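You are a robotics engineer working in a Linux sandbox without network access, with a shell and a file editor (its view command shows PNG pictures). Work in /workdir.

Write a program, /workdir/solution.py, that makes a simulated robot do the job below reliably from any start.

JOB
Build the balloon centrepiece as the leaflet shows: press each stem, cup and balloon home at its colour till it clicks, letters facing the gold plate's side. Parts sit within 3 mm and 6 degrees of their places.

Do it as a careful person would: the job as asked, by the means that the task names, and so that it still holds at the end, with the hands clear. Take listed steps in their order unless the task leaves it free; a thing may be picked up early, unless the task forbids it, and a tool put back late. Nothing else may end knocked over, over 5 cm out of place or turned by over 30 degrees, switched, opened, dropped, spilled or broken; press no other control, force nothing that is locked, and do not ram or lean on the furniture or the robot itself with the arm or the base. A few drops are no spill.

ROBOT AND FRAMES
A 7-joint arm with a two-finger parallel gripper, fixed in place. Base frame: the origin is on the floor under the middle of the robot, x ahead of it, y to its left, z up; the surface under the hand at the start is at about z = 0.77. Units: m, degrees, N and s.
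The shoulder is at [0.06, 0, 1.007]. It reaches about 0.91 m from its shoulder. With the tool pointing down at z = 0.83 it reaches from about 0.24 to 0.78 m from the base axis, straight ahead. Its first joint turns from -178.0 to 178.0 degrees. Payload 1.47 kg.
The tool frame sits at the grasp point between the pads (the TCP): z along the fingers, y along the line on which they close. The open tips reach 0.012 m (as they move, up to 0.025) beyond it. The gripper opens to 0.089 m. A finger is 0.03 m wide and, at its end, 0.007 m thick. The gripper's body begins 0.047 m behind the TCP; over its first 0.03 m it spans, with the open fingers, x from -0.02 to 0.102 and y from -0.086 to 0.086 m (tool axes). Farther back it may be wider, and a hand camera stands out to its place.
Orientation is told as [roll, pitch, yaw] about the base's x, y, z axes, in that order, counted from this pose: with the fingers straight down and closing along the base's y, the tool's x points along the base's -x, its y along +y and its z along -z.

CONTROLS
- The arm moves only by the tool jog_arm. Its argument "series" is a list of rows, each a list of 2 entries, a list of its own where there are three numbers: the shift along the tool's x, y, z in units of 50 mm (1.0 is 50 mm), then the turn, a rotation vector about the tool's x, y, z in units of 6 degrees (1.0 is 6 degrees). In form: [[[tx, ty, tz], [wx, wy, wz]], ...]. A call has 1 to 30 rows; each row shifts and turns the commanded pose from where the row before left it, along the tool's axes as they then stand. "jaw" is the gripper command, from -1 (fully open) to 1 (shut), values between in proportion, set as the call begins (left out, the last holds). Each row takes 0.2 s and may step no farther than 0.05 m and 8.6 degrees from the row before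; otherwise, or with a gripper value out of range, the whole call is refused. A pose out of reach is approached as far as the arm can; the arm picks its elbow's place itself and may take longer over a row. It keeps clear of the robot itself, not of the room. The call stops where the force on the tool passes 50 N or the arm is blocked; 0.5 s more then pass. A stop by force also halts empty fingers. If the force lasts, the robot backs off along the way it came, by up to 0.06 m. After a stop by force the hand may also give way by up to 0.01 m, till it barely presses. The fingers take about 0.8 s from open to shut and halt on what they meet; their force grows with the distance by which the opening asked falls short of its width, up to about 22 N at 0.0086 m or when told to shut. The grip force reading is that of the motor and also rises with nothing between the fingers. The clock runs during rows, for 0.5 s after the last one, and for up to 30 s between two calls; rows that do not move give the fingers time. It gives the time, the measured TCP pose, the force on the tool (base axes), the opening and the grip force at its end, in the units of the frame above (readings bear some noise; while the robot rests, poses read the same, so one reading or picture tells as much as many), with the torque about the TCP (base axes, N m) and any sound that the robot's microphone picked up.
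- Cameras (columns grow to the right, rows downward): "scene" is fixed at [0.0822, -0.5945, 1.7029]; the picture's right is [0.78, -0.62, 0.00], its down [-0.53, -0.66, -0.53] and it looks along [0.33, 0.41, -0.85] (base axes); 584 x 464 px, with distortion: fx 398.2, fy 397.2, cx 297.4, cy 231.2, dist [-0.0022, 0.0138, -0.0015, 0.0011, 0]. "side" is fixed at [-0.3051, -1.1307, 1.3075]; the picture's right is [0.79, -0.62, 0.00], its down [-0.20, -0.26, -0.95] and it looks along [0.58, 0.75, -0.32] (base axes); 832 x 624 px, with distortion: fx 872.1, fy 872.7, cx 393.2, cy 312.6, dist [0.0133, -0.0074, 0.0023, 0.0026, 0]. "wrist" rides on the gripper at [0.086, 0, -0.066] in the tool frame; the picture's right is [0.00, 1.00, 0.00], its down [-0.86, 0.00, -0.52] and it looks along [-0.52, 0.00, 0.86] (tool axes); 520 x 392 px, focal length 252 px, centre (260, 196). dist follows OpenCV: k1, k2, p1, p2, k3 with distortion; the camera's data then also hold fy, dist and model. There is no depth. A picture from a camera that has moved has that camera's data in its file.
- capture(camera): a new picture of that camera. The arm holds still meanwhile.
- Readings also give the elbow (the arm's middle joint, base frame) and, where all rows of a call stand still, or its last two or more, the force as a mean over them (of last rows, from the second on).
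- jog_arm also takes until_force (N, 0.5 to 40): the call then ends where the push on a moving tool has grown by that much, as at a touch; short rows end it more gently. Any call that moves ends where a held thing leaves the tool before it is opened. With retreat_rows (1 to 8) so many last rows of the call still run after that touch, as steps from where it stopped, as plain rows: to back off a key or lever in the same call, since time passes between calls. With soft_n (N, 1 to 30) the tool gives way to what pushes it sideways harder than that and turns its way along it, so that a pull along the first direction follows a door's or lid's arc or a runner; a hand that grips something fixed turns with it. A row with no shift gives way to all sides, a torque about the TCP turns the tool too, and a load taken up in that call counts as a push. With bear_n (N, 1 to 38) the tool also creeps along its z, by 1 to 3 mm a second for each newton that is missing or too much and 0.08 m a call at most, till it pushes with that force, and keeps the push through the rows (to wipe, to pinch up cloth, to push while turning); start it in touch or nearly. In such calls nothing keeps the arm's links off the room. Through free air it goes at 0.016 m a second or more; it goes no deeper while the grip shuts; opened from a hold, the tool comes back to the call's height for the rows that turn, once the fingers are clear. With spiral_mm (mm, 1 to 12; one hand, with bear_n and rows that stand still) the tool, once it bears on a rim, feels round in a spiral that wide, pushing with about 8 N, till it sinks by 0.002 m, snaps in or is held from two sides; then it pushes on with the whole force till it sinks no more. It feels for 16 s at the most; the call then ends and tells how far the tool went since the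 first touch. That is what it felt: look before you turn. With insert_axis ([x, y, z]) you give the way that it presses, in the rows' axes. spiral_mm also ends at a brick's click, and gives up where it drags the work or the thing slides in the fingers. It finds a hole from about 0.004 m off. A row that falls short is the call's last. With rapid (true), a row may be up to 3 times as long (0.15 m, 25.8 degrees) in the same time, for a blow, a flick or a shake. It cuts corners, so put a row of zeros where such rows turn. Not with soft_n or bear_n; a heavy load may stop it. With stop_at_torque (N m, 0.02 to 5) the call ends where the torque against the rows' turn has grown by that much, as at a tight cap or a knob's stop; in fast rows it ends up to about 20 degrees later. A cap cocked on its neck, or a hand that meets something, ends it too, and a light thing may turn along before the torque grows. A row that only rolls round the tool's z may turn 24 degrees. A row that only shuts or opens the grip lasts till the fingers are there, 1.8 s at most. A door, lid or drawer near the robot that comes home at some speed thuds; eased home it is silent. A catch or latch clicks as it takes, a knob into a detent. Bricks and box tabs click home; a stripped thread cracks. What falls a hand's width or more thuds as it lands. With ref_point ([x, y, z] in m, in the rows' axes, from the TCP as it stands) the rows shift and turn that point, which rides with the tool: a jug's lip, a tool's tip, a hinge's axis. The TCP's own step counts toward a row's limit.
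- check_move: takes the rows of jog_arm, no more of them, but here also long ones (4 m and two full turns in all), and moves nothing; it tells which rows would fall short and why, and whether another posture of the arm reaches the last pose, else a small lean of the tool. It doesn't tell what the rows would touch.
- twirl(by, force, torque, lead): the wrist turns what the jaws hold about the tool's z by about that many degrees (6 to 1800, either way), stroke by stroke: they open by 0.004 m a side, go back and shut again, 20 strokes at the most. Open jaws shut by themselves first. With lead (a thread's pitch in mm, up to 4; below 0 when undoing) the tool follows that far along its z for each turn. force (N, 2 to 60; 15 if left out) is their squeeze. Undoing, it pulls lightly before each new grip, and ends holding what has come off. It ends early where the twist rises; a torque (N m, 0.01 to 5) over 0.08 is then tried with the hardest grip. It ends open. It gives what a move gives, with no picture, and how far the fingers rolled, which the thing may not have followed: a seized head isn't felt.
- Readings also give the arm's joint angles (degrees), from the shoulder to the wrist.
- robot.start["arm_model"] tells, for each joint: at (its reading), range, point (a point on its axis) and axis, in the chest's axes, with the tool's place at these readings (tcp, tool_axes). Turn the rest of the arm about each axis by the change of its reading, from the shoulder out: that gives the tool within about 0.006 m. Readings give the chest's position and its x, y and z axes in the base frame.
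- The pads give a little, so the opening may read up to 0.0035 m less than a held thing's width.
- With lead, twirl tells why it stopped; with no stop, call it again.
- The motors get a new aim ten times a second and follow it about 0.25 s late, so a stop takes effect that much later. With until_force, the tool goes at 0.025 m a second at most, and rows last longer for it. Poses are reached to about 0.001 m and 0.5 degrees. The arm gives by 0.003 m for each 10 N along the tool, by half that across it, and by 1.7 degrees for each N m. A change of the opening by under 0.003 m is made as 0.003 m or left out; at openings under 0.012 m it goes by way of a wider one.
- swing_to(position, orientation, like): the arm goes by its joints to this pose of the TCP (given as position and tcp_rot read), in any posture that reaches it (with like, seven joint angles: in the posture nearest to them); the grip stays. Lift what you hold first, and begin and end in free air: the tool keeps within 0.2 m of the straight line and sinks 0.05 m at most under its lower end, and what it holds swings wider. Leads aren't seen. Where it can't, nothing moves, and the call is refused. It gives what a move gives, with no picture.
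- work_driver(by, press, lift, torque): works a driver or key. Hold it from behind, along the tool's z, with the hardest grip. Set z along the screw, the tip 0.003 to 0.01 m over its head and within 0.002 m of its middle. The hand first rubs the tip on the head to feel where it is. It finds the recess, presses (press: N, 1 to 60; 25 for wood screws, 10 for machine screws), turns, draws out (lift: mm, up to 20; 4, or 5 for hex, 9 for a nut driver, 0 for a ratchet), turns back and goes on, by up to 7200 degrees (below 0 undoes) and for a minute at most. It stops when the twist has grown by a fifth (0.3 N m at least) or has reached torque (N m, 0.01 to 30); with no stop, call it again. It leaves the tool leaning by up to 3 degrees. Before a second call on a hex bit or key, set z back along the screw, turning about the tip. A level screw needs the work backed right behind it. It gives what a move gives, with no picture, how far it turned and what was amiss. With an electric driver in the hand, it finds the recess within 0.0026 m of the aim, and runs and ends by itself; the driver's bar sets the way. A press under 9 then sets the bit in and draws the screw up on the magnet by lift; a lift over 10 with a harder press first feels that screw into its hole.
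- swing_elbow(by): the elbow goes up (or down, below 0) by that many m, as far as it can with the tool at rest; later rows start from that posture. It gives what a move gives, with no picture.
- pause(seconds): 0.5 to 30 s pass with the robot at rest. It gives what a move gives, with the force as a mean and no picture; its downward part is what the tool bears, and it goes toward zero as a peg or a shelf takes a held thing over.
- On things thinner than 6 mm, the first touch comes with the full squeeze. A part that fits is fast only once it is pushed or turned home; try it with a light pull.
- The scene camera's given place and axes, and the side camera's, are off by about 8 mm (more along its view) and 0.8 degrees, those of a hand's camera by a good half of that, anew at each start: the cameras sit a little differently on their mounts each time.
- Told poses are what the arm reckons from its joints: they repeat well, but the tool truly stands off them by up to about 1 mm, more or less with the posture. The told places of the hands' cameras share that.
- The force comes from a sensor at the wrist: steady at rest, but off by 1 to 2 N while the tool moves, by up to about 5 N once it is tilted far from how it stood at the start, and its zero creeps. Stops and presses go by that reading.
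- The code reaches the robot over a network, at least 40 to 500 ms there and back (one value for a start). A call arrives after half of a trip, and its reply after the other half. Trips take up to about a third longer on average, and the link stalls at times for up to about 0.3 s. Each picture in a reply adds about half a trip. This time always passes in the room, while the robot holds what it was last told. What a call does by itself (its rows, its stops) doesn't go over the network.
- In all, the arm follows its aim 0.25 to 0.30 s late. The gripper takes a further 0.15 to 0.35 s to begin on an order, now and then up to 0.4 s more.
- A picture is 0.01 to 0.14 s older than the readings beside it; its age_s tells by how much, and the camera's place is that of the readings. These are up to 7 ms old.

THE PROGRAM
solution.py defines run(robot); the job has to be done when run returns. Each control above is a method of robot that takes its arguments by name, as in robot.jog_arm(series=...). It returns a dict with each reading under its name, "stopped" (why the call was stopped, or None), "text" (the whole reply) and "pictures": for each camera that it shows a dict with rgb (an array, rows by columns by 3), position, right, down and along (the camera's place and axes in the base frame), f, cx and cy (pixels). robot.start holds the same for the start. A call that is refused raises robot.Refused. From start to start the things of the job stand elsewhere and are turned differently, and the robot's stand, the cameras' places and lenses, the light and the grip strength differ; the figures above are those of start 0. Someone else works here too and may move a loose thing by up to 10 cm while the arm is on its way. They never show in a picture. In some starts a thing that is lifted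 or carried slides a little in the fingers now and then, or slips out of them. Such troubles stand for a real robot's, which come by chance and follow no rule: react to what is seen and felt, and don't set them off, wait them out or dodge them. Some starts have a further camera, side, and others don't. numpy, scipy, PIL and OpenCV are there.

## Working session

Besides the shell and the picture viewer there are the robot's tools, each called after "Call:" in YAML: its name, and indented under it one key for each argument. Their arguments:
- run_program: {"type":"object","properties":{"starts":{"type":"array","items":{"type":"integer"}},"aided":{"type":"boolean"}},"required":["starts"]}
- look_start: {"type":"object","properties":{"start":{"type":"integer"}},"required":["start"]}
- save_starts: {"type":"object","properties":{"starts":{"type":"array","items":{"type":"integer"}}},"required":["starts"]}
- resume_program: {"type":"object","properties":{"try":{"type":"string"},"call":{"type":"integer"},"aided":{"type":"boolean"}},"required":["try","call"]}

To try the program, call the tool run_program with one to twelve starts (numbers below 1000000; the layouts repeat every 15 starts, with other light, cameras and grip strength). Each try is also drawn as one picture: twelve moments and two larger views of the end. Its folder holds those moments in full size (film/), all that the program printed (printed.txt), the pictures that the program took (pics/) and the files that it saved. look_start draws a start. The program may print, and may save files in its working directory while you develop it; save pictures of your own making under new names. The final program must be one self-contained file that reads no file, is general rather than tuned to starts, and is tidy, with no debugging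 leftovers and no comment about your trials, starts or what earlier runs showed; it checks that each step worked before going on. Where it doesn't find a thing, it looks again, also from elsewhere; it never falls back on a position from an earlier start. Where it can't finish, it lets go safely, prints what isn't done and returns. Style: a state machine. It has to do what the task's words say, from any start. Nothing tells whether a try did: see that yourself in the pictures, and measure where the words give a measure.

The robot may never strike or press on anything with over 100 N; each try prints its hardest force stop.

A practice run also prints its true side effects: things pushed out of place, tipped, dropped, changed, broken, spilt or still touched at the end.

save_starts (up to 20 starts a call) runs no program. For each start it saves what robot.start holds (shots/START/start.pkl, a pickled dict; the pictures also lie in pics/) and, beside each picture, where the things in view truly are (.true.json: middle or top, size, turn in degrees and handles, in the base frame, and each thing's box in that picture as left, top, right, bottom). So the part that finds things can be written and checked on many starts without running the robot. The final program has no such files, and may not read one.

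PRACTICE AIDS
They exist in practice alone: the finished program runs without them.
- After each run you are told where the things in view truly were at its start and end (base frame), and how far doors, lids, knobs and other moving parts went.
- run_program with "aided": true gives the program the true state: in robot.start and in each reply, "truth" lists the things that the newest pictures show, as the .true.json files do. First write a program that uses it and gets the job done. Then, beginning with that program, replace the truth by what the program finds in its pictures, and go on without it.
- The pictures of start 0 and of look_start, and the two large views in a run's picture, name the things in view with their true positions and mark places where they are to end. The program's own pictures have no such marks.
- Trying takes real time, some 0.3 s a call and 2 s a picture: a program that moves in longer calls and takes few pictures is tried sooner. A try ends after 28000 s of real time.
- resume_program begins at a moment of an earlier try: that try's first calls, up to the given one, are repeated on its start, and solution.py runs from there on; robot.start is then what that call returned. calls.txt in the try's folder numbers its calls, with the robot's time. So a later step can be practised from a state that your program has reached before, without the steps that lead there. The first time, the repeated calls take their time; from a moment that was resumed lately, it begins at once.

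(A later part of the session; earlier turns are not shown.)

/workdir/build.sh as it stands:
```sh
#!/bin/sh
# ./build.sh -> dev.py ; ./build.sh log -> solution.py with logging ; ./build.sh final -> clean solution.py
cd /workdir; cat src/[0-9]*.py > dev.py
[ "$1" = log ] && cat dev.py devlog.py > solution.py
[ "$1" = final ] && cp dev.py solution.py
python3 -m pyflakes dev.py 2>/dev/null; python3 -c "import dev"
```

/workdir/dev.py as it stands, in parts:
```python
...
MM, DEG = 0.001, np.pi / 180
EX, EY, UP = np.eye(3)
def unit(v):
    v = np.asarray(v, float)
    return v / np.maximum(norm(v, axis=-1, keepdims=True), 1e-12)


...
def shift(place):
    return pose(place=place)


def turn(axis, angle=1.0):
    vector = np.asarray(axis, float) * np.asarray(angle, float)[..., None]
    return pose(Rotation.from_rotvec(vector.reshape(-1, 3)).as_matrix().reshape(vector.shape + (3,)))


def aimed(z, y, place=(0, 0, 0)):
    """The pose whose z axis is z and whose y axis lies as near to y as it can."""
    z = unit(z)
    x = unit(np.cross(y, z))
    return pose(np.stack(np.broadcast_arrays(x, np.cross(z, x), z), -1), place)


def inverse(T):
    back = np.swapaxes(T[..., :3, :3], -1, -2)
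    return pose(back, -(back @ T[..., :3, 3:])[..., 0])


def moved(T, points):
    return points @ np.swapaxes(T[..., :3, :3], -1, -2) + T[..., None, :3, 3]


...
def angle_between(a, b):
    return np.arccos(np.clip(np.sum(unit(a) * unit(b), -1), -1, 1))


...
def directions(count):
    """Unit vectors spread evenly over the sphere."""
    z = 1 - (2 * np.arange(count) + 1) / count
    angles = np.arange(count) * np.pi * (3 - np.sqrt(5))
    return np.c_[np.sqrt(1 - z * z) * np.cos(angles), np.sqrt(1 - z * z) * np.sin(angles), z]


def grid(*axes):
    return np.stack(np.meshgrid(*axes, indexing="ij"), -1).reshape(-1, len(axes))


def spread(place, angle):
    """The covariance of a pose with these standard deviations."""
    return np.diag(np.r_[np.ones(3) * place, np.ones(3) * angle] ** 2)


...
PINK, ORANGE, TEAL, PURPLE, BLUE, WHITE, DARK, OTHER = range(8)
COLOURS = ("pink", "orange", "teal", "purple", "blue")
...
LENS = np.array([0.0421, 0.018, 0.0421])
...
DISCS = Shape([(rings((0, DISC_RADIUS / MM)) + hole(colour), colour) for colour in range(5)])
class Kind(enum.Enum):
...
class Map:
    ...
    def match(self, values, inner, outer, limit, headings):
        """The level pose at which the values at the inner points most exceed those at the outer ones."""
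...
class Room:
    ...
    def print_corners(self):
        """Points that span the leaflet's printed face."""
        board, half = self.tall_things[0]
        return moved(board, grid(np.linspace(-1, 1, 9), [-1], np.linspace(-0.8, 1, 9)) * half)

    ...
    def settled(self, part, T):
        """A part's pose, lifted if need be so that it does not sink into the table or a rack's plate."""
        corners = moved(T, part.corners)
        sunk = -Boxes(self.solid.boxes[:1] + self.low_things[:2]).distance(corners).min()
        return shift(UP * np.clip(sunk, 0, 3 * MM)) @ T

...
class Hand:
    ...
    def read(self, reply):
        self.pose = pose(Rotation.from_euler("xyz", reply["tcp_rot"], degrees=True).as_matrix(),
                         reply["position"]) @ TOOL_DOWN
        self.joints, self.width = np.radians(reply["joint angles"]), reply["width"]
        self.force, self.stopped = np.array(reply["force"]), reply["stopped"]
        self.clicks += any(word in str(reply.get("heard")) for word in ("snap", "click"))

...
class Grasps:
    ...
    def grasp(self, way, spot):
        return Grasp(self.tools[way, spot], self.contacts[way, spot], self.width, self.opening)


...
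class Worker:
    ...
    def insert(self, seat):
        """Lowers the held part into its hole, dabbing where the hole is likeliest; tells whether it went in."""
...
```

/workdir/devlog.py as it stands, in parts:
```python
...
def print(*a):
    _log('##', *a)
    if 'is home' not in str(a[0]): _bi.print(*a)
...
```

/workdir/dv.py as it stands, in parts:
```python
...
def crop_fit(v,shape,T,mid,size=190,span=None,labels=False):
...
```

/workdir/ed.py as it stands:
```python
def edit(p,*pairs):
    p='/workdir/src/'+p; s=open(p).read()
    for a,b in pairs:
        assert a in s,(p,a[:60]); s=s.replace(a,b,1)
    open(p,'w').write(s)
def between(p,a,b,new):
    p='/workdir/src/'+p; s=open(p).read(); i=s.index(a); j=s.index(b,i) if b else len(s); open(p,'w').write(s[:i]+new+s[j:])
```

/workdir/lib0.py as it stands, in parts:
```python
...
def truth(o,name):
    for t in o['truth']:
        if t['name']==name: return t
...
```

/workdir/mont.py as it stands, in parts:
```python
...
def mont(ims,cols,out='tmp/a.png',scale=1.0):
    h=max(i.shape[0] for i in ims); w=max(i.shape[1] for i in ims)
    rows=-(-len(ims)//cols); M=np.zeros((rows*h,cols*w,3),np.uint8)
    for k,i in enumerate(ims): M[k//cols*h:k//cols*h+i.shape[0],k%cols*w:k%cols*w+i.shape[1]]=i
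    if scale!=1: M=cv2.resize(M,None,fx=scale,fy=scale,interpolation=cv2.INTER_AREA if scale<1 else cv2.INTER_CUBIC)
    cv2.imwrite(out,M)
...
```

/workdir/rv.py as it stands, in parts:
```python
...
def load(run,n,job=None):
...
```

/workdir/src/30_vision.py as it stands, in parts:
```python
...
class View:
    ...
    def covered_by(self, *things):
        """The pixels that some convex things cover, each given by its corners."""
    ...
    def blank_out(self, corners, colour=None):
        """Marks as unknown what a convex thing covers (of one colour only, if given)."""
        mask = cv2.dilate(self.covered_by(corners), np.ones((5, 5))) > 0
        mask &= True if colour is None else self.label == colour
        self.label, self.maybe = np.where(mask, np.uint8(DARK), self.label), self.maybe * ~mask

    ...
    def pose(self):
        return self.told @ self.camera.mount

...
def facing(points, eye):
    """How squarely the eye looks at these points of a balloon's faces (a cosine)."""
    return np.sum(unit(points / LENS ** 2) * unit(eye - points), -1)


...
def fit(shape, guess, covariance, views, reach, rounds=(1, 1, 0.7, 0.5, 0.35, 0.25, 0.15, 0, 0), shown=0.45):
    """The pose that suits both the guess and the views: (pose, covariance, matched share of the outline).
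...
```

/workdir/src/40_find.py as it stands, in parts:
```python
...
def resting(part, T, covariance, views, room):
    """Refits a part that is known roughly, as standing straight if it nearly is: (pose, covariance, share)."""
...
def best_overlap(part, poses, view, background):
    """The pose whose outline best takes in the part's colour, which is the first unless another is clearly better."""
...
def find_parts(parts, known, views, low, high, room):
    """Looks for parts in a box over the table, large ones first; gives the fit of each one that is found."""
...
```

```bash
cd /workdir && python3 - <<'E'
from ed import *
between('40_find.py','def resting(','def best_overlap(','''def resting(part, T, covariance, views, room):
    """Refits a part that is known roughly, as standing straight if it may be: (pose, covariance, share)."""
    rounds, free = (1, 1, 0.6, 0.3, 0, 0), np.diag([1, 1, 1, 0, 0, 1])
    result = fit(part.shape, T, covariance, views, 4 * MM, rounds)
    if angle_between(T[:3, 2], UP) < (12 if len(views) > 1 else 2) * DEG:
        covariance = free @ covariance @ free + spread(0, 0.5 * DEG)
        straight = fit(part.shape, aimed(UP, T[:3, 1], T[:3, 3]), covariance, views, 4 * MM, rounds)
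        result = straight if straight[2] > result[2] - 0.05 else result
    return room.settled(part, result[0]), *result[1:]


''')
E
./build.sh; grep -h 'recheck' runs/018_start*/log.txt | grep -c True; grep 'recheck' runs/018_start*/log.txt | grep False | sed 's/runs.018_//; s/log.txt://' | cut -c1-110 | awk '{print}' | grep -c .;  grep 'recheck' runs/018_start*/log.txt | grep False | grep lost | sed 's/runs.018_//; s/log.txt://' | cut -c1-110
cat > tmp/ihset.py <<'E'
import sys,re,os; os.environ['OMP_NUM_THREADS']=os.environ['OPENBLAS_NUM_THREADS']='1'; sys.path.insert(0,'/workdir')
from rv import *
NM={Kind.STEM:'balloon stem',Kind.CUP:'balloon cup',Kind.BALLOON:'foil balloon'}; OFF={Kind.STEM:0,Kind.CUP:.018,Kind.BALLOON:.012}
def err(p,T,truth):
    t=truth.get(f'{COLOURS[p.colour]} {NM[p.kind]}')
    if t is None: return np.full(3,np.nan),np.nan
    return (T[:3,3]-T[:3,2]*OFF[p.kind]-t['centre'])*1e3, np.arccos(min(1,T[2,2]))/DEG-t['tilt']
def cases(pat=('018','015','016')):
    out=[]
    for d in sorted(x for p in pat for x in glob.glob(f'/workdir/runs/{p}_*')):
        v=None
        for l in open(d+'/log.txt'):
            if re.match(r'   v\d+',l): v=int(l.split()[0][1:])
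            if re.match('[A-Z]',l): st=l.split()[0]
            if 'inhand' in l: out.append((d.split('/')[-1],v,st))
    return out
E
python3 -c "
import sys; sys.path.insert(0,'tmp')
from ihset import *
c=cases(); print(len(c))"
```

```text
269
91
start0/  recheck orange stem False 0.02 lost
start10/  recheck teal cup False 0.15 lost
start10/  recheck blue balloon False 0.31 lost
start10/  recheck orange balloon False 0.13 lost
start10/  recheck teal balloon False 0.04 lost
start10/  recheck purple balloon False 0.06 lost
start10/  recheck blue balloon False 0.16 lost
start11/  recheck orange stem False 0.03 lost
start11/  recheck orange stem False 0.12 lost
start11/  recheck teal cup False 0.00 lost
start12/  recheck teal cup False 0.00 lost
start13/  recheck pink stem False 0.00 lost
start13/  recheck pink balloon False 0.06 lost
start13/  recheck orange balloon False 0.04 lost
start13/  recheck purple balloon False 0.04 lost
start2/  recheck blue balloon False 0.08 lost
start3/  recheck purple stem False 0.04 lost
start3/  recheck pink balloon False 0.17 lost
start3/  recheck blue cup False 0.54 lost
start3/  recheck pink balloon False 0.34 lost
start3/  recheck blue balloon False 0.06 lost
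start3/  recheck blue balloon False 0.27 lost
start3/  recheck teal balloon False 0.03 lost
start5/  recheck pink stem False 0.39 lost
start7/  recheck orange stem False 0.03 lost
start8/  recheck pink stem False 0.13 lost
start9/  recheck teal balloon False 0.05 lost
330
```

```bash
cd /workdir && grep -B6 -A6 'recheck pink stem False 0.00 lost' runs/018_start13/log.txt | cut -c1-150; cat > tmp/t52.py <<'E'
import sys; sys.path.insert(0,'/workdir/tmp')
from ihset import *
import multiprocessing as mp
cv2.setNumThreads(1)
def evid(j,view):
    part=j.part
    background = [j.room.print_corners(), moved(j.room.weight, DISCS.pieces[part.colour][0])]
    background += [moved(o.pose, o.corners) for o in j.parts if o.colour == part.colour and o.pose is not None and o is not part]
    view=copy.copy(view)
    for c in background: view.blank_out(c,part.colour)
    against=(view.label != DARK) & (view.maybe >> part.colour & 1 == 0)
    if part.kind is Kind.BALLOON: against&=view.label!=WHITE
    return view,against,view.label==part.colour
def contra(part,T,view,against,own,margin):
    pieces = [corners[::2] for corners, colour in part.shape.pieces if colour != WHITE]
    pieces += [directions(150) * LENS] if part.kind is Kind.BALLOON else []
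    m=view.covered_by(*(moved(T,c) for c in pieces))
    k=np.ones((margin*2+1,)*2,np.uint8)
    return (against&(cv2.erode(m,k)>0)).sum(),(own&(cv2.dilate(m,k)==0)).sum(),(own&(m>0)).sum()
def one(c):
    j,v=load(c[0],c[1]); part=j.part; contact=j.grasp.contact
    T0=j.hand.pose@inverse(j.grasp.tool); e,a=err(part,T0,v.truth)
    pads=T0@contact
    slides, pivots = np.vstack([[0, 0], grid(np.arange(-4, 21, 2) * MM, np.arange(-30, 31, 5) * DEG)]).T
    poses = pads @ shift(np.outer(slides, unit(-pads[2, :3] * [1, 0, 1]))) @ turn(EY, pivots) @ inverse(contact)
    view,against,own=evid(j,v)
    sc=v.focal/((pads[:3,3]-v.pose[:3,3])@v.pose[:3,2])*MM
    R=np.array([contra(part,T,view,against,own,int(round(2*sc))) for T in poses])/sc**2
    return dict(c=c,name=part.name,w=j.grasp.width,e=e,a=a,R=R,slides=slides,pivots=pivots,sc=sc)
if __name__=='__main__':
    with mp.Pool(2) as Pl: out=Pl.map(one,cases())
    pickle.dump(out,open('/workdir/tmp/ih_contra.pkl','wb'))
    for o in out:
        R=o['R']; cost=R[:,0]+R[:,1]; b=cost.argmin(); bad=norm(o['e'])>3.5 or abs(o['a'])>6
        if cost[0]-cost[b]>8 or bad: print(o['c'],o['name'],f"w{o['w']*1e3:.0f}",'BAD' if bad else 'ok ',o['e'].round(0),f"{o['a']:.0f}",R[0].round(0),'->',R[b].round(0),f"s{o['slides'][b]*1e3:.0f} p{o['pivots'][b]/DEG:.0f}")
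E
time python3 tmp/t52.py | sed 's/  */ /g'
```

```text
   glide c197 miss[-0.7  0.2  0.5] F[ 0.9  0.4 -1.3] w21.6   
   jaws 88.9 -> 88.8 F[ 1.   0.5 -1.4]
   v039 c200
   v040 c203
   v041 c205
   v042 c209
  recheck pink stem False 0.00 lost
  found pink stem 0.88 [502.5  71.3 776.3] err[-0.5  0.3 -0.7] tilt 93.6/94
CHOOSE  t394 cpu34
  move pink stem direct=True c2.3 w10 phi80 psi0 pick14 cam+ parttilt94
PICK pink stem t394 cpu35
   jaws 22.0 -> 21.6 F[ 0.9  0.1 -0.6]
   v043 c215
('015_start0', 31, 'SEAT') orange stem w10 ok [-0. -1. -1.] 0 [ 82. 0. 176.] -> [ 2. 16. 157.] s14 p-15
('015_start0', 51, 'SEAT') pink stem w10 ok [-0. -2. -0.] 0 [16. 13. 46.] -> [ 8. 13. 42.] s-2 p10
('015_start0', 59, 'SEAT') orange cup w18 ok [ 0. -0. -0.] -1 [129. 3. 505.] -> [ 83. 3. 474.] s-4 p20
('015_start1', 29, 'SEAT') orange stem w10 ok [-0. 0. -0.] 0 [ 12. 0. 184.] -> [ 1. 0. 179.] s6 p-10
('015_start1', 53, 'SEAT') pink balloon w84 ok [-0. 0. 0.] -1 [ 751. 0. 3422.] -> [ 733. 2. 3402.] s2 p-5
('015_start1', 62, 'PARK') orange balloon w84 ok [ 1. -1. 1.] -1 [ 116. 67. 3713.] -> [ 81. 69. 3623.] s6 p-5
('015_start1', 78, 'SEAT') orange balloon w84 ok [ 2. -0. 1.] -1 [ 891. 125. 4205.] -> [ 848. 124. 4299.] s2 p15
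('016_start4', 40, 'SEAT') orange stem w10 ok [1. 1. 0.] 0 [ 16. 16. 389.] -> [ 0. 16. 383.] s2 p-5
('016_start4', 42, 'SEAT') pink stem w10 ok [-1. -1. 0.] -1 [28. 0. 57.] -> [ 0. 9. 49.] s-4 p30
('016_start4', 71, 'SEAT') orange cup w18 ok [-0. -0. -1.] -1 [ 89. 11. 500.] -> [ 53. 11. 488.] s-4 p20
('016_start4', 73, 'SEAT') pink balloon w36 ok [-1. -0. 0.] 0 [ 17. 26. 2086.] -> [ 2. 26. 2087.] s4 p-10
('016_start4', 74, 'SEAT') pink balloon w36 BAD [-1. -9. -9.] -25 [ 0. 23. 2482.] -> [ 0. 4. 2536.] s-4 p-30
('016_start4', 75, 'SEAT') pink balloon w36 BAD [-1. -6. -3.] -2 [ 6. 22. 2307.] -> [ 4. 22. 2307.] s0 p-30
('016_start4', 76, 'SEAT') pink balloon w36 BAD [-1. -6. -4.] -1 [ 7. 21. 2302.] -> [ 7. 21. 2302.] s0 p0
('016_start4', 77, 'PARK') pink balloon w36 BAD [-1. -7. -4.] -1 [ 1. 23. 2387.] -> [ 1. 23. 2387.] s0 p0
('016_start4', 87, 'SEAT') blue balloon w84 ok [-0. 0. -0.] -2 [ 215. 0. 3593.] -> [ 184. 0. 3558.] s-4 p-15
('016_start4', 95, 'SEAT') purple balloon w84 ok [-2. -0. 0.] -2 [ 79. 4. 1715.] -> [ 38. 4. 1741.] s12 p15
('016_start4', 98, 'SEAT') orange balloon w84 ok [-1. -1. 1.] -1 [ 609. 77. 1022.] -> [595. 77. 980.] s2 p5
('018_start0', 43, 'SEAT') orange stem w10 ok [ 0. -0. -1.] 0 [ 97. 5. 170.] -> [ 13. 6. 167.] s16 p-15
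('018_start0', 44, 'SEAT') orange stem w10 BAD [ 3. -0. -15.] -15 [ 22. 1. 146.] -> [ 2. 1. 139.] s18 p-20
('018_start0', 68, 'SEAT') pink stem w10 ok [-1. -1. -0.] 0 [17. 11. 40.] -> [ 5. 11. 40.] s-2 p20
('018_start0', 76, 'SEAT') orange cup w18 ok [ 0. -0. -1.] -1 [112. 3. 526.] -> [ 65. 3. 508.] s-4 p20
('018_start0', 78, 'SEAT') teal cup w18 ok [-0. -1. -0.] -2 [ 28. 0. 509.] -> [ 4. 0. 509.] s-4 p10
('018_start0', 91, 'SEAT') orange balloon w84 ok [ 2. -1. 0.] -2 [108. 35. 814.] -> [ 71. 49. 788.] s-4 p20
('018_start10', 38, 'SEAT') pink cup w18 ok [-0. 1. 0.] -1 [ 39. 17. 445.] -> [ 20. 17. 445.] s-4 p10
('018_start10', 53, 'SEAT') pink balloon w36 ok [0. 0. 1.] 0 [ 54. 0. 2039.] -> [ 20. 5. 1991.] s8 p5
('018_start10', 66, 'SEAT') blue balloon w36 BAD [-1. -3. 3.] -6 [ 0. 0. 2053.] -> [ 0. 0. 2053.] s0 p0
('018_start10', 67, 'SEAT') blue balloon w36 BAD [-1. -2. 4.] -5 [ 0. 0. 2037.] -> [ 0. 0. 2037.] s0 p0
('018_start10', 68, 'PARK') blue balloon w36 BAD [-1. -2. 3.] -6 [ 1. 0. 2049.] -> [ 0. 0. 2049.] s2 p-30
('018_start10', 81, 'PARK') orange balloon w84 ok [ 0. 0. -0.] -1 [ 101. 87. 3945.] -> [ 89. 87. 3875.] s4 p-5
('018_start10', 91, 'SEAT') teal balloon w36 BAD [-2. -1. -0.] -8 [ 10. 0. 2259.] -> [ 2. 6. 2244.] s2 p-30
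('018_start11', 19, 'SEAT') orange stem w10 ok [-1. 0. -1.] 0 [ 89. 5. 177.] -> [ 11. 6. 176.] s12 p-10
('018_start11', 20, 'SEAT') orange stem w10 BAD [ 1. 0. -14.] -15 [ 4. 9. 168.] -> [ 0. 9. 151.] s20 p-20
('018_start11', 32, 'SEAT') pink stem w10 ok [ 0. 0. -1.] 0 [ 16. 0. 160.] -> [ 0. 0. 147.] s2 p-15
('018_start11', 79, 'SEAT') orange cup w18 ok [-0. 1. -0.] -1 [ 95. 12. 487.] -> [ 55. 16. 477.] s-4 p20
('018_start11', 87, 'SEAT') blue balloon w36 ok [-1. -1. 0.] -1 [ 9. 0. 2079.] -> [ 0. 0. 2077.] s2 p-30
('018_start11', 90, 'PARK') pink balloon w84 ok [-1. 1. -0.] 1 [ 48. 55. 4220.] -> [ 5. 55. 4107.] s6 p0
('018_start11', 96, 'SEAT') pink balloon w84 ok [-0. 0. -0.] -2 [ 889. 4. 3904.] -> [ 879. 6. 3845.] s4 p-5
('018_start11', 103, 'SEAT') orange balloon w36 ok [ 0. 2. -0.] 0 [ 75. 0. 2134.] -> [ 3. 3. 2065.] s6 p10
('018_start11', 115, 'SEAT') teal balloon w84 ok [-1. 0. 1.] -3 [ 683. 0. 1530.] -> [ 673. 0. 1530.] s0 p-30
('018_start12', 19, 'SEAT') purple stem w10 ok [-0. -0. -1.] 0 [ 15. 0. 168.] -> [ 0. 0. 148.] s0 p-10
('018_start12', 21, 'SEAT') purple stem w10 BAD [-1. 1. -4.] -4 [ 0. 0. 226.] -> [ 0. 0. 226.] s0 p0
('018_start12', 23, 'SEAT') pink stem w10 ok [-0. 0. -1.] 0 [44. 3. 13.] -> [ 9. 13. 3.] s20 p-25
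('018_start12', 27, 'SEAT') orange stem w10 ok [-0. -0. -1.] 0 [ 15. 1. 573.] -> [ 1. 1. 566.] s0 p-5
('018_start12', 37, 'SEAT') purple cup w28 BAD [-3. 0. -2.] -6 [ 24. 0. 475.] -> [ 10. 1. 492.] s-2 p-5
('018_start12', 52, 'SEAT') pink balloon w36 ok [ 1. -0. -0.] 0 [ 35. 20. 2021.] -> [ 8. 23. 2006.] s4 p10
('018_start12', 63, 'SEAT') purple balloon w84 ok [-0. -0. -1.] -3 [ 342. 0. 4296.] -> [ 287. 25. 4242.] s2 p-10
('018_start12', 64, 'SEAT') purple balloon w84 ok [-1. -0. -1.] -1 [ 349. 1. 4302.] -> [ 214. 17. 4194.] s4 p-5
('018_start12', 68, 'SEAT') orange balloon w84 ok [ 2. -1. -1.] 0 [ 197. 49. 1558.] -> [ 194. 36. 1571.] s4 p0
('018_start12', 72, 'SEAT') teal balloon w84 ok [ 0. -1. 0.] -1 [ 499. 0. 3009.] -> [ 434. 12. 3028.] s10 p5
('018_start13', 33, 'SEAT') pink stem w10 ok [ 1. -2. -0.] 0 [30. 46. 78.] -> [ 0. 46. 78.] s-4 p25
('018_start13', 34, 'SEAT') pink stem w10 BAD [ 2. -9. -1.] -30 [ 6. 57. 0.] -> [30. 19. 25.] s20 p-30
('018_start13', 35, 'SEAT') pink stem w10 ok [ 0. -2. -1.] -2 [38. 47. 75.] -> [ 0. 47. 75.] s-4 p30
('018_start13', 36, 'SEAT') pink stem w10 BAD [ 2. -10. -3.] -29 [ 2. 69. 0.] -> [27. 26. 30.] s20 p-30
('018_start13', 37, 'SEAT') pink stem w10 BAD [ 4. -7. -9.] -2 [30. 65. 89.] -> [ 0. 65. 89.] s-4 p30
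('018_start13', 38, 'PARK') pink stem w10 BAD [ 8. -14. -7.] 28 [ 0. 60. 81.] -> [ 0. 60. 81.] s0 p0
('018_start13', 58, 'SEAT') teal cup w18 ok [-1. 0. -2.] -1 [62. 0. 0.] -> [34. 0. 0.] s-4 p10
('018_start13', 87, 'SEAT') orange balloon w36 BAD [-0. 11. 15.] -12 [ 482. 596. 1708.] -> [ 6. 85. 2108.] s20 p25
('018_start13', 88, 'SEAT') orange balloon w36 BAD [-1. 14. -9.] -13 [ 16. 188. 2256.] -> [ 22. 166. 2298.] s-2 p-25
('018_start13', 89, 'SEAT') orange balloon w36 BAD [-1. 14. -9.] -13 [ 15. 185. 2250.] -> [ 20. 168. 2313.] s-2 p-30
('018_start13', 90, 'PARK') orange balloon w36 BAD [-1. 14. -9.] -13 [ 13. 206. 2197.] -> [ 16. 195. 2244.] s-2 p-20
('018_start13', 96, 'SEAT') purple balloon w84 ok [-1. 0. 1.] -1 [ 75. 1. 266.] -> [ 16. 1. 264.] s-4 p15
('018_start13', 97, 'SEAT') purple balloon w84 BAD [3. 2. 4.] -15 [ 1. 3. 1104.] -> [ 1. 2. 1099.] s4 p0
('018_start2', 21, 'SEAT') orange stem w10 ok [ 1. 0. -1.] 0 [ 24. 6. 196.] -> [ 5. 6. 188.] s0 p-5
('018_start2', 37, 'SEAT') purple cup w18 ok [-1. -0. -0.] -1 [ 42. 45. 252.] -> [ 27. 45. 252.] s-4 p10
('018_start2', 41, 'SEAT') pink cup w18 ok [ 0. -0. -1.] -1 [ 71. 77. 504.] -> [ 62. 77. 504.] s-4 p5
('018_start2', 45, 'SEAT') pink balloon w84 BAD [ 2. 2. -1.] -7 [ 247. 0. 3497.] -> [ 156. 17. 3363.] s-4 p-15
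('018_start2', 46, 'SEAT') pink balloon w84 ok [ 1. 1. -0.] -1 [ 192. 0. 3484.] -> [ 109. 2. 3396.] s-4 p-10
('018_start2', 73, 'SEAT') orange balloon w36 ok [-0. 0. -1.] -1 [ 119. 10. 2076.] -> [ 53. 35. 1989.] s6 p-15
('018_start2', 76, 'PARK') teal balloon w84 ok [-1. 0. -0.] 1 [ 9. 0. 3966.] -> [ 0. 0. 3994.] s-2 p10
('018_start3', 20, 'SEAT') purple stem w10 BAD [ 3. 0. -15.] -15 [ 0. 0. 132.] -> [ 0. 0. 132.] s0 p0
('018_start3', 186, 'SEAT') orange cup w18 ok [ 1. 0. -0.] -1 [125. 1. 546.] -> [105. 1. 546.] s-4 p5
('018_start3', 188, 'SEAT') teal cup w28 ok [ 0. -2. -1.] -5 [ 10. 0. 399.] -> [ 0. 0. 435.] s-4 p-30
('018_start3', 204, 'SEAT') blue balloon w84 ok [-0. 0. 2.] -1 [307. 0. 426.] -> [ 94. 0. 421.] s-4 p20
('018_start3', 205, 'SEAT') blue balloon w84 BAD [ 4. -1. 4.] -20 [ 27. 1. 1917.] -> [ 24. 0. 1942.] s-2 p0
('018_start3', 223, 'SEAT') orange balloon w84 ok [-2. -1. 1.] -1 [157. 67. 777.] -> [139. 67. 722.] s2 p0
('018_start3', 226, 'SEAT') purple balloon w84 ok [-1. 1. 1.] 0 [44. 1. 0.] -> [0. 1. 0.] s2 p-30
('018_start3', 227, 'SEAT') purple balloon w84 BAD [ 3. -4. -3.] -26 [ 0. 302. 1991.] -> [ 0. 0. 2529.] s-4 p25
('018_start3', 232, 'SEAT') teal balloon w84 ok [-0. 0. 1.] -1 [525. 0. 403.] -> [305. 0. 402.] s-4 p15
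('018_start3', 233, 'SEAT') teal balloon w84 BAD [ 1. -3. 5.] -15 [232. 0. 832.] -> [226. 0. 857.] s-4 p0
('018_start5', 156, 'SEAT') orange stem w10 ok [ 1. -1. -1.] -1 [ 28. 0. 230.] -> [ 19. 0. 218.] s2 p0
('018_start5', 179, 'SEAT') pink stem w10 ok [ 2. -2. 2.] -2 [18. 4. 69.] -> [ 0. 4. 69.] s-4 p25
('018_start5', 180, 'SEAT') pink stem w10 BAD [ 7. -10. 1.] -28 [ 1. 43. 0.] -> [27. 1. 28.] s16 p-30
('018_start5', 181, 'PARK') pink stem w10 BAD [ 3. -3. 6.] 3 [30. 1. 42.] -> [23. 1. 41.] s20 p-5
('018_start5', 189, 'SEAT') pink cup w28 ok [ 0. -0. -0.] -1 [ 89. 8. 241.] -> [ 47. 9. 245.] s8 p0
('018_start6', 19, 'SEAT') teal stem w10 BAD [-1. 0. -4.] -1 [ 0. 0. 435.] -> [ 0. 0. 435.] s0 p0
('018_start6', 41, 'SEAT') orange cup w18 ok [ 0. 0. -2.] -1 [108. 7. 577.] -> [ 91. 7. 594.] s-4 p5
('018_start6', 44, 'SEAT') teal cup w18 BAD [-3. -0. 4.] -15 [ 0. 0. 138.] -> [ 0. 0. 138.] s0 p0
('018_start6', 45, 'SEAT') teal cup w18 BAD [-2. -1. 4.] -14 [ 0. 0. 120.] -> [ 0. 0. 120.] s0 p0
('018_start6', 46, 'PARK') teal cup w18 BAD [-3. 0. 4.] -14 [ 0. 0. 132.] -> [ 0. 0. 132.] s0 p0
('018_start7', 21, 'SEAT') orange stem w10 ok [ 0. -0. -1.] 0 [ 79. 8. 189.] -> [ 6. 9. 188.] s14 p-10
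('018_start7', 22, 'SEAT') orange stem w10 BAD [ 3. -2. -16.] -15 [ 10. 24. 173.] -> [ 0. 24. 162.] s16 p-20
('018_start7', 23, 'SEAT') orange stem w10 BAD [ 3. -2. -16.] -15 [ 7. 23. 179.] -> [ 0. 23. 163.] s16 p-20
('018_start7', 37, 'SEAT') pink stem w10 ok [ 1. -1. 1.] -1 [20. 30. 53.] -> [ 0. 30. 53.] s-4 p30
('018_start7', 38, 'SEAT') pink stem w10 BAD [ 1. -7. -0.] -19 [ 9. 11. 20.] -> [ 0. 11. 20.] s-4 p10
('018_start7', 39, 'SEAT') pink stem w10 BAD [ 1. -8. -1.] -20 [10. 12. 22.] -> [11. 0. 14.] s20 p-20
('018_start7', 40, 'PARK') pink stem w10 BAD [ 1. -8. -1.] -21 [ 9. 16. 17.] -> [11. 0. 25.] s18 p-25
('018_start7', 46, 'SEAT') orange stem w10 ok [ 1. -0. 1.] -1 [ 14. 22. 483.] -> [ 2. 24. 466.] s-4 p10
('018_start7', 61, 'SEAT') orange cup w18 ok [ 1. -1. -1.] -2 [ 73. 22. 133.] -> [ 63. 22. 132.] s-4 p10
('018_start7', 84, 'SEAT') orange balloon w36 ok [0. 1. 1.] 0 [ 42. 4. 2221.] -> [ 26. 5. 2157.] s8 p5
('018_start8', 73, 'SEAT') orange stem w10 ok [-0. -0. -1.] 0 [ 51. 13. 217.] -> [ 0. 44. 169.] s10 p-15
('018_start8', 99, 'SEAT') pink stem w10 ok [-0. -1. 1.] 0 [21. 22. 64.] -> [ 0. 22. 64.] s-4 p30
('018_start8', 100, 'SEAT') pink stem w10 BAD [-3. -8. 0.] -25 [ 5. 15. 0.] -> [15. 0. 2.] s20 p-25
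('018_start8', 101, 'SEAT') pink stem w10 BAD [-3. -9. 0.] -26 [ 3. 15. 0.] -> [ 0. 15. 0.] s-4 p5
('018_start8', 102, 'PARK') pink stem w10 BAD [ -3. -10. -0.] -27 [ 3. 15. 0.] -> [ 0. 15. 0.] s-4 p5
('018_start8', 116, 'SEAT') orange cup w18 ok [-0. 1. -1.] -1 [ 17. 63. 250.] -> [ 9. 63. 223.] s-2 p20
('018_start8', 118, 'SEAT') teal cup w18 ok [-1. -0. -1.] -3 [ 34. 0. 416.] -> [ 17. 0. 416.] s-4 p10
('018_start8', 120, 'SEAT') pink balloon w84 ok [-1. 1. 0.] 0 [ 982. 34. 3943.] -> [ 966. 33. 3883.] s6 p-10
('018_start8', 135, 'SEAT') orange balloon w84 ok [-1. -0. 0.] 0 [1245. 110. 3846.] -> [1203. 111. 3898.] s4 p0
('018_start8', 141, 'PARK') teal balloon w84 ok [-1. -1. 0.] -2 [ 79. 0. 3790.] -> [ 34. 0. 3780.] s2 p15
('018_start9', 19, 'SEAT') orange stem w10 ok [-1. 1. -2.] 0 [ 86. 0. 396.] -> [ 4. 23. 366.] s8 p-10
('018_start9', 27, 'SEAT') purple stem w10 ok [-1. 0. -2.] 0 [ 13. 0. 616.] -> [ 0. 0. 611.] s2 p0
('018_start9', 29, 'SEAT') teal stem w10 BAD [-1. 0. -4.] 0 [ 0. 0. 454.] -> [ 0. 0. 454.] s0 p0
('018_start9', 64, 'PARK') pink balloon w84 ok [-1. 1. -2.] -0 [ 116. 0. 3479.] -> [ 48. 19. 3180.] s10 p0
('018_start9', 77, 'SEAT') orange balloon w84 ok [-0. 1. -1.] -1 [149. 9. 873.] -> [ 88. 36. 802.] s-4 p20
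('018_start9', 84, 'SEAT') teal balloon w84 ok [ 1. 1. -3.] 0 [256. 0. 707.] -> [ 12. 15. 638.] s-4 p20
('018_start9', 85, 'SEAT') teal balloon w84 BAD [ 5. 3. -1.] -10 [ 82. 0. 320.] -> [ 7. 2. 285.] s-4 p30
('018_start9', 95, 'PARK') teal balloon w84 BAD [ 6. -6. -6.] -31 [ 217. 1080. 2128.] -> [ 220. 80. 3269.] s-4 p-30
real	0m17.821s
user	0m33.695s
sys	0m0.691s
```

```bash
cd /workdir && cat > tmp/t53.py <<'E'
import sys; sys.path.insert(0,'/workdir/tmp')
from t52 import *
def show(cs,size=300,cols=6):
    a=[];b=[]
    for r,n in cs:
        j,v=load(r if isinstance(r,str) else f'018_start{r}',n); T=j.hand.pose@inverse(j.grasp.tool); sp=max(max(j.part.top,-j.part.foot)*1.2,.04)
        view,against,own=evid(j,v)
        a.append(crop_fit(v,j.part.shape,T,T[:3,3],size,sp))
        w=copy.copy(view); w.label=np.where(against,WHITE,np.where(own,j.part.colour,np.where(view.label==DARK,DARK,OTHER))).astype(np.uint8)
        b.append(crop_fit(w,j.part.shape,T,T[:3,3],size,sp,True))
    ims=[]
    for k in range(0,len(a),cols): ims+=a[k:k+cols]+b[k:k+cols]
    mont(ims,cols)
if __name__=='__main__': show([(0,43),(13,33),(0,76),(8,135),(3,232),(3,226),(12,23),(9,19),(13,58),(8,120),(13,87),('016_start4',74)],250)
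E
python3 tmp/t53.py
```

```text
(no output)
```

View /workdir/tmp/a.png

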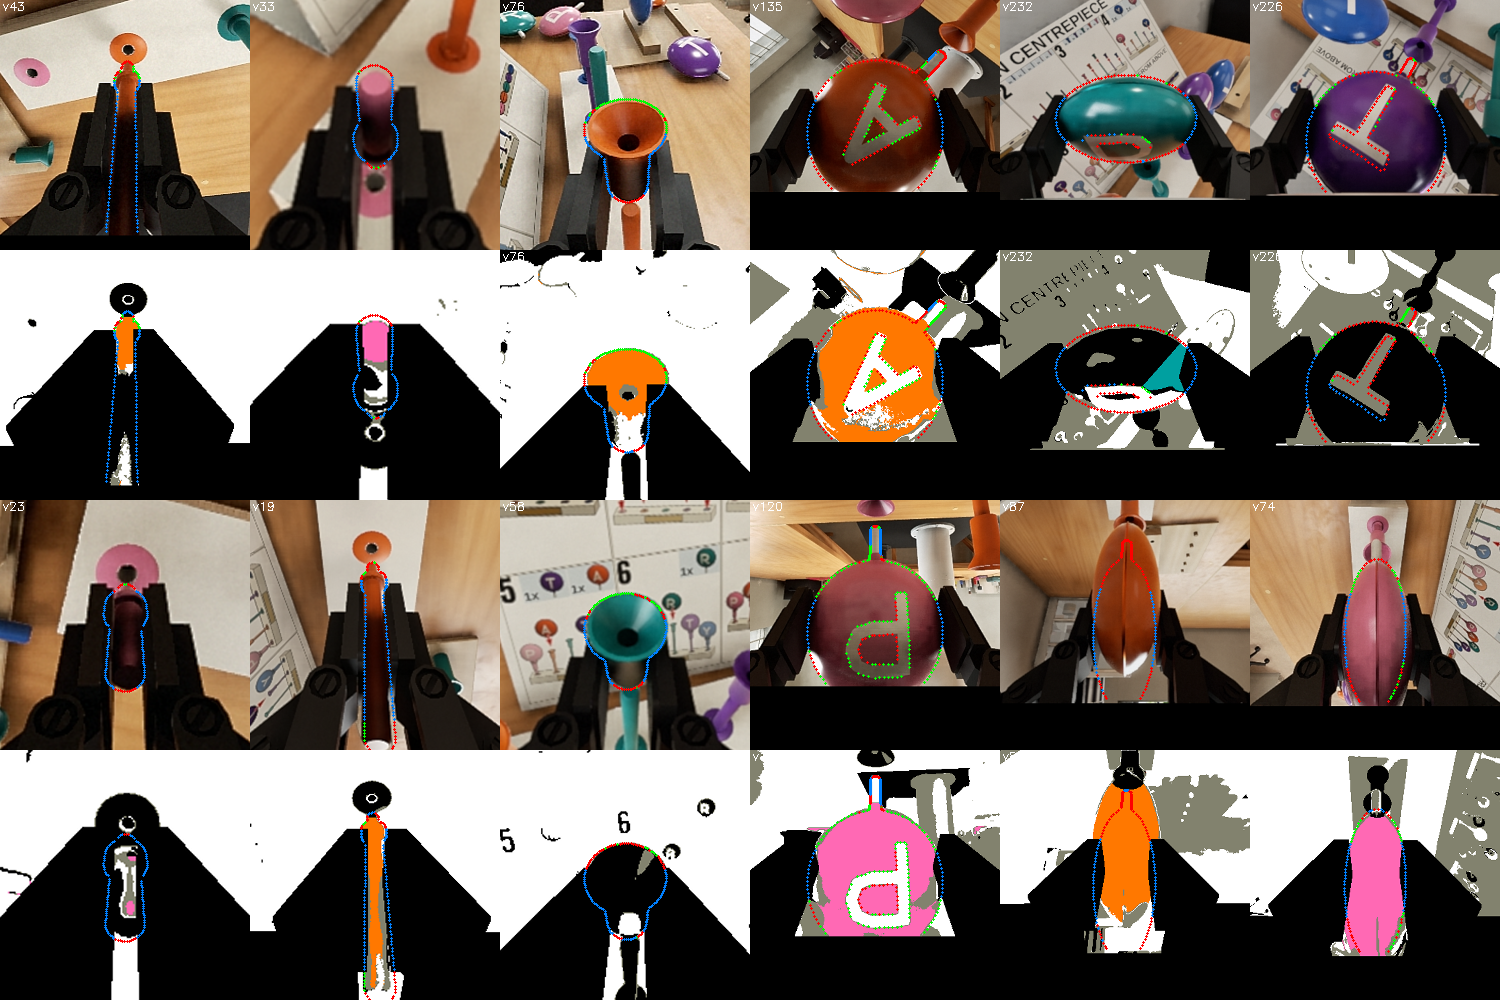

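```bash
cd /workdir && python3 - <<'E'
from ed import *
between('40_find.py','def best_overlap(','def find_parts(','''def contradictions(part, poses, view, background):
    """For each pose of a held part, the area of the picture that speaks against it, in square metres at the part.

    That is lit background well inside the outline, and the part's colour running on well beyond it.
    """
    scale = view.focal / norm(poses[0, :3, 3] - view.pose[:3, 3])
    margin = np.ones((2 * int(round(1.7 * MM * scale)) + 1,) * 2)
    pieces = [corners[::2] for corners, colour in part.shape.pieces if colour != WHITE]
    pieces += [directions(150) * LENS] if part.kind is Kind.BALLOON else []
    masks = [view.covered_by(*(moved(T, corners) for corners in pieces)) for T in poses]
    lit = (view.rgb.max(2) > 0.36) & (view.label != DARK) & (view.maybe >> part.colour & 1 == 0)
    blobs = ndimage.label(lit)[0]
    lit &= np.isin(blobs, blobs[masks[0] == 0])
    if part.kind is Kind.BALLOON:
        points = part.shape.letter[2]
        shown = facing(points, (inverse(poses[0]) @ view.pose)[:3, 3]) > -0.1
        lit &= view.covered_by(*(moved(poses[0], points[shown & (points[:, 1] * side > 0)]) for side in (1, -1))) == 0
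    own = view.label == part.colour
    blobs = ndimage.label(own)[0]
    own &= np.isin(blobs, blobs[masks[0] > 0]) & (cv2.dilate(view.covered_by(*background), margin) == 0)
    return np.array([np.sum(lit & (cv2.erode(mask, margin) > 0)) + np.sum(own & (cv2.dilate(mask, margin) == 0))
                     for mask in masks]) / scale ** 2


''')
E
./build.sh; cat > tmp/t54.py <<'E'
import sys; sys.path.insert(0,'/workdir/tmp')
from ihset import *
import multiprocessing as mp
cv2.setNumThreads(1)
def bg(j):
    part=j.part
    background = [j.room.print_corners(), moved(j.room.weight, DISCS.pieces[part.colour][0])]
    return background+[moved(o.pose, o.corners) for o in j.parts if o.colour == part.colour and o.pose is not None and o is not part]
slides, pivots = np.vstack([[0, 0], grid(np.arange(-2, 21, 2) * MM, np.arange(-30, 31, 7.5) * DEG)]).T
def run1(j,v,T0):
    contact=j.grasp.contact; pads=T0@contact
    poses = pads @ shift(np.outer(slides, unit(-pads[2, :3] * [1, 0, 1]))) @ turn(EY, pivots) @ inverse(contact)
    C=contradictions(j.part,poses,v,bg(j))*1e6; b=C.argmin()
    return C[0],C[b],slides[b]*1e3,pivots[b]/DEG
def one(c):
    j,v=load(c[0],c[1]); part=j.part; contact=j.grasp.contact
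    T0=j.hand.pose@inverse(j.grasp.tool); e,a=err(part,T0,v.truth); bad=not(norm(e)<3.5 and abs(a)<6)
    o=dict(c=c,name=part.name,kind=part.kind.name,w=round(j.grasp.width*1e3),e=e,a=a,bad=bad,r=run1(j,v,T0),syn=[])
    if not bad:
        pads=T0@contact
        for s,p in ((5,0),(10,0),(16,10),(3,-15)):
            o['syn'].append(run1(j,v,pads@shift(-s*MM*unit(-pads[2,:3]*[1,0,1]))@turn(EY,-p*DEG)@inverse(contact)))
    return o
if __name__=='__main__':
    with mp.Pool(2) as Pl: out=Pl.map(one,cases(),4)
    pickle.dump(out,open('/workdir/tmp/ih_contra.pkl','wb'))
    for key in sorted({(o['kind'],o['w']) for o in out}):
        ok=[o for o in out if (o['kind'],o['w'])==key and not o['bad']]
        if not ok: continue
        g=np.array([o['r'][0]-o['r'][1] for o in ok]); S=np.array([[r[0]-r[1] for r in o['syn']] for o in ok])
        print(key,len(ok),'top',[(o['c'][0][-7:].lstrip('_star'),o['c'][1],round(o['r'][0]),round(o['r'][1])) for o in (ok[i] for i in np.argsort(-g)[:4])])
        print('     syn quartiles',[np.percentile(S[:,k],[10,30,50,75]).round().astype(int).tolist() for k in range(4)])
E
time python3 tmp/t54.py
```

```text
('BALLOON', 36) 24 top [('2', 66, 91, 27), ('2', 49, 351, 287), ('2', 73, 81, 27), ('11', 103, 57, 4)]
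     syn quartiles [[34, 56, 84, 160], [144, 162, 210, 311], [285, 352, 401, 512], [11, 29, 52, 113]]
('BALLOON', 84) 67 top [('12', 64, 182, 16), ('12', 63, 208, 47), ('1', 78, 167, 31), ('1', 59, 354, 226)]
     syn quartiles [[55, 127, 211, 303], [185, 320, 537, 642], [231, 488, 765, 1248], [0, 15, 68, 232]]
('CUP', 18) 22 top [('8', 116, 14, 7), ('12', 50, 3, 0), ('4', 71, 0, 0), ('0', 59, 0, 0)]
     syn quartiles [[13, 15, 23, 34], [63, 79, 87, 98], [157, 181, 185, 203], [0, 0, 0, 6]]
('CUP', 28) 62 top [('3', 188, 20, 6), ('2', 35, 10, 4), ('11', 77, 5, 1), ('2', 39, 3, 0)]
     syn quartiles [[39, 50, 59, 74], [122, 165, 185, 205], [244, 359, 409, 461], [9, 12, 16, 24]]
('STEM', 7) 7 top [('9', 37, 0, 0), ('0', 45, 0, 0), ('11', 48, 0, 0), ('0', 62, 0, 0)]
     syn quartiles [[7, 16, 22, 42], [32, 47, 54, 112], [71, 101, 138, 163], [18, 37, 45, 142]]
('STEM', 10) 100 top [('9', 19, 47, 2), ('12', 27, 25, 2), ('12', 19, 23, 0), ('9', 27, 22, 0)]
     syn quartiles [[0, 12, 21, 39], [2, 41, 55, 95], [55, 77, 88, 148], [0, 3, 15, 41]]
('STEM', 15) 2 top [('1', 31, 0, 0), ('13', 27, 0, 0)]
     syn quartiles [[21, 22, 24, 25], [80, 82, 84, 86], [174, 181, 189, 198], [26, 32, 37, 44]]
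('STEM', 55) 3 top [('2', 27, 2, 0), ('4', 48, 0, 0), ('3', 34, 0, 0)]
     syn quartiles [[79, 166, 252, 269], [282, 410, 538, 625], [518, 626, 734, 792], [28, 74, 119, 123]]
real	0m41.650s
user	1m14.418s
sys	0m7.838s
```

```bash
cd /workdir && cat > tmp/t55.py <<'E'
import sys; sys.path.insert(0,'/workdir/tmp')
from t54 import *
def show(cs,size=250,cols=6):
    a=[];b=[]
    for r,n in cs:
        j,v=load(r if isinstance(r,str) else f'018_start{r}',n); T=j.hand.pose@inverse(j.grasp.tool); sp=max(max(j.part.top,-j.part.foot)*1.2,.04); part=j.part
        a.append(crop_fit(v,j.part.shape,T,T[:3,3],size,sp))
        lit = (v.rgb.max(2) > 0.36) & (v.label != DARK) & (v.maybe >> part.colour & 1 == 0); own=v.label==part.colour
        w=copy.copy(v); w.label=np.where(lit,WHITE,np.where(own,j.part.colour,np.where(v.label==DARK,DARK,OTHER))).astype(np.uint8)
        b.append(crop_fit(w,j.part.shape,T,T[:3,3],size,sp,True)); print(r,n,err(part,T,v.truth),np.round(run1(j,v,T)))
    ims=[]
    for k in range(0,len(a),cols): ims+=a[k:k+cols]+b[k:k+cols]
    mont(ims,cols)
if __name__=='__main__': show([(2,66),(2,49),(11,103),(12,64),('015_start1',78),('015_start1',59),(8,116),(3,188),(9,19),(12,27),(12,19),(9,27)],250)
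E
python3 tmp/t55.py
```

```text
2 66 (array([-0.31,  0.61, -0.33]), np.float64(0.1146179680433443)) [ 91.  27.   4. -22.]
2 49 (array([ 0.16, -1.03, -0.03]), np.float64(-0.840990930590138)) [351. 287.   4.  -7.]
11 103 (array([ 0.49,  1.91, -0.41]), np.float64(0.10484051181990531)) [57.  4.  4.  0.]
12 64 (array([-0.98, -0.13, -0.61]), np.float64(-0.8360293298921515)) [182.  16.   4.   0.]
015_start1 78 (array([ 2.19, -0.35,  1.12]), np.float64(-0.8772975832594156)) [167.  31.   0.  15.]
015_start1 59 (array([-2.36, -0.42, -0.44]), np.float64(-0.9485405850668004)) [354. 226.   2.  15.]
8 116 (array([-0.33,  0.9 , -0.83]), np.float64(-0.9102104466245711)) [14.  7.  0.  7.]
3 188 (array([ 0.  , -1.81, -0.91]), np.float64(-4.817918508539618)) [ 20.   6.  -2. -30.]
9 19 (array([-0.84,  1.2 , -1.99]), np.float64(0.049016840622565824)) [47.  2.  2. -7.]
12 27 (array([-0.12, -0.33, -1.12]), np.float64(0.15077225049382512)) [25.  2.  2.  0.]
12 19 (array([-0.05, -0.19, -1.19]), np.float64(0.12796636906337458)) [23.  0.  0. -7.]
9 27 (array([-1.14,  0.24, -2.47]), np.float64(0.19230760019470458)) [22.  0.  2.  0.]
```

View /workdir/tmp/a.png

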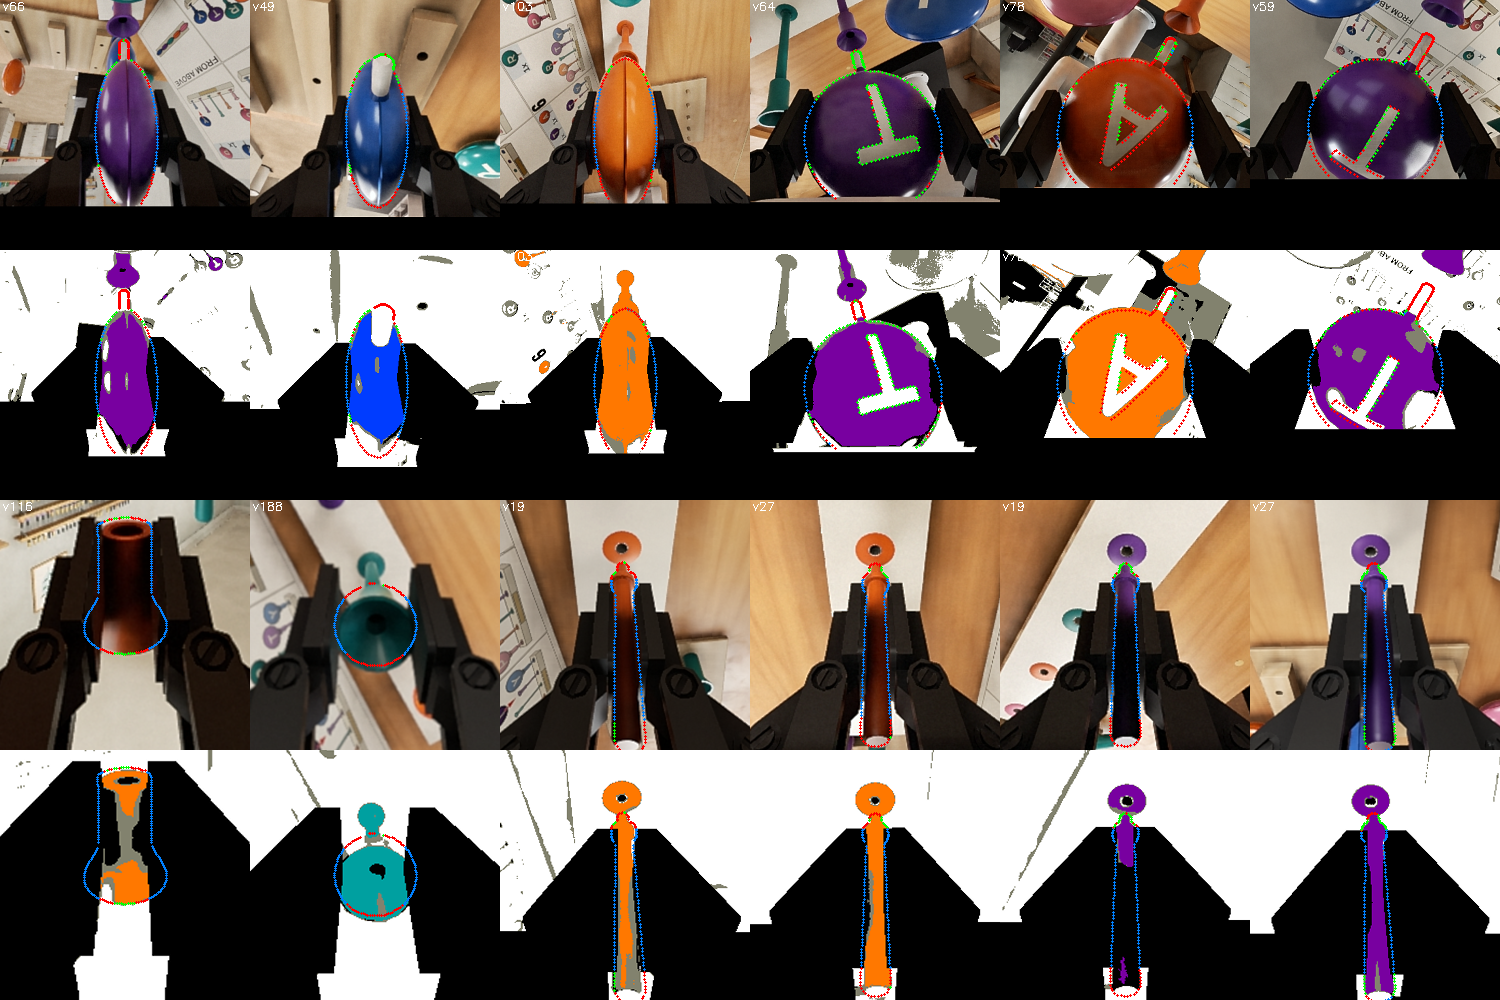

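```bash
cd /workdir && python3 - <<'E'
s=open('tmp/t54.py').read()
s=s.replace("return C[0],C[b],","small=(slides<5*MM)&(np.abs(pivots)<8*DEG)\n    return C[small].min(),C[b],")
s=s.replace("((5,0),(10,0),(16,10),(3,-15))","((8,0),(12,0),(16,10),(3,-20))")
s+='''    print([(o['c'][0][-7:].lstrip('_star'),o['c'][1],o['kind'][0],o['e'].round().tolist(),round(o['r'][0]-o['r'][1])) for o in out if o['bad'] and o['r'][0]-o['r'][1]>25])
'''
open('tmp/t54.py','w').write(s)
E
python3 tmp/t54.py
```

```text
('BALLOON', 36) 24 top [('3', 201, 10, 9), ('1', 56, 3, 2), ('4', 73, 11, 10), ('7', 63, 4, 3)]
     syn quartiles [[18, 41, 60, 129], [71, 104, 130, 230], [195, 211, 275, 383], [1, 8, 13, 22]]
('BALLOON', 84) 67 top [('3', 214, 70, 0), ('3', 226, 59, 0), ('12', 63, 76, 47), ('4', 95, 135, 110)]
     syn quartiles [[2, 17, 57, 112], [44, 143, 241, 400], [147, 319, 549, 767], [0, 0, 6, 120]]
('CUP', 18) 22 top [('0', 59, 0, 0), ('0', 61, 0, 0), ('4', 71, 0, 0), ('0', 76, 0, 0)]
     syn quartiles [[0, 0, 0, 4], [13, 19, 28, 39], [93, 115, 120, 133], [0, 0, 0, 0]]
('CUP', 28) 62 top [('3', 188, 16, 6), ('2', 35, 5, 4), ('0', 57, 0, 0), ('0', 53, 0, 0)]
     syn quartiles [[1, 5, 11, 24], [52, 76, 83, 98], [138, 214, 237, 269], [1, 4, 6, 11]]
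('STEM', 7) 7 top [('0', 45, 0, 0), ('0', 62, 0, 0), ('11', 48, 0, 0), ('3', 48, 0, 0)]
     syn quartiles [[0, 0, 0, 2], [0, 0, 10, 16], [22, 24, 58, 69], [7, 13, 16, 77]]
('STEM', 10) 100 top [('7', 35, 1, 0), ('0', 31, 0, 0), ('0', 35, 0, 0), ('0', 33, 0, 0)]
     syn quartiles [[0, 1, 4, 13], [0, 17, 28, 49], [5, 31, 52, 83], [0, 0, 2, 9]]
('STEM', 15) 2 top [('1', 31, 0, 0), ('13', 27, 0, 0)]
     syn quartiles [[4, 5, 6, 8], [18, 21, 25, 29], [96, 102, 107, 114], [10, 15, 19, 25]]
('STEM', 55) 3 top [('4', 48, 0, 0), ('2', 27, 0, 0), ('3', 34, 0, 0)]
     syn quartiles [[33, 76, 120, 159], [170, 276, 381, 426], [331, 462, 593, 656], [0, 0, 0, 0]]
[('13', 87, 'B', [-0.0, 11.0, 15.0], 907), ('3', 227, 'B', [3.0, -4.0, -3.0], 116), ('9', 95, 'B', [6.0, -6.0, -6.0], 561)]
```

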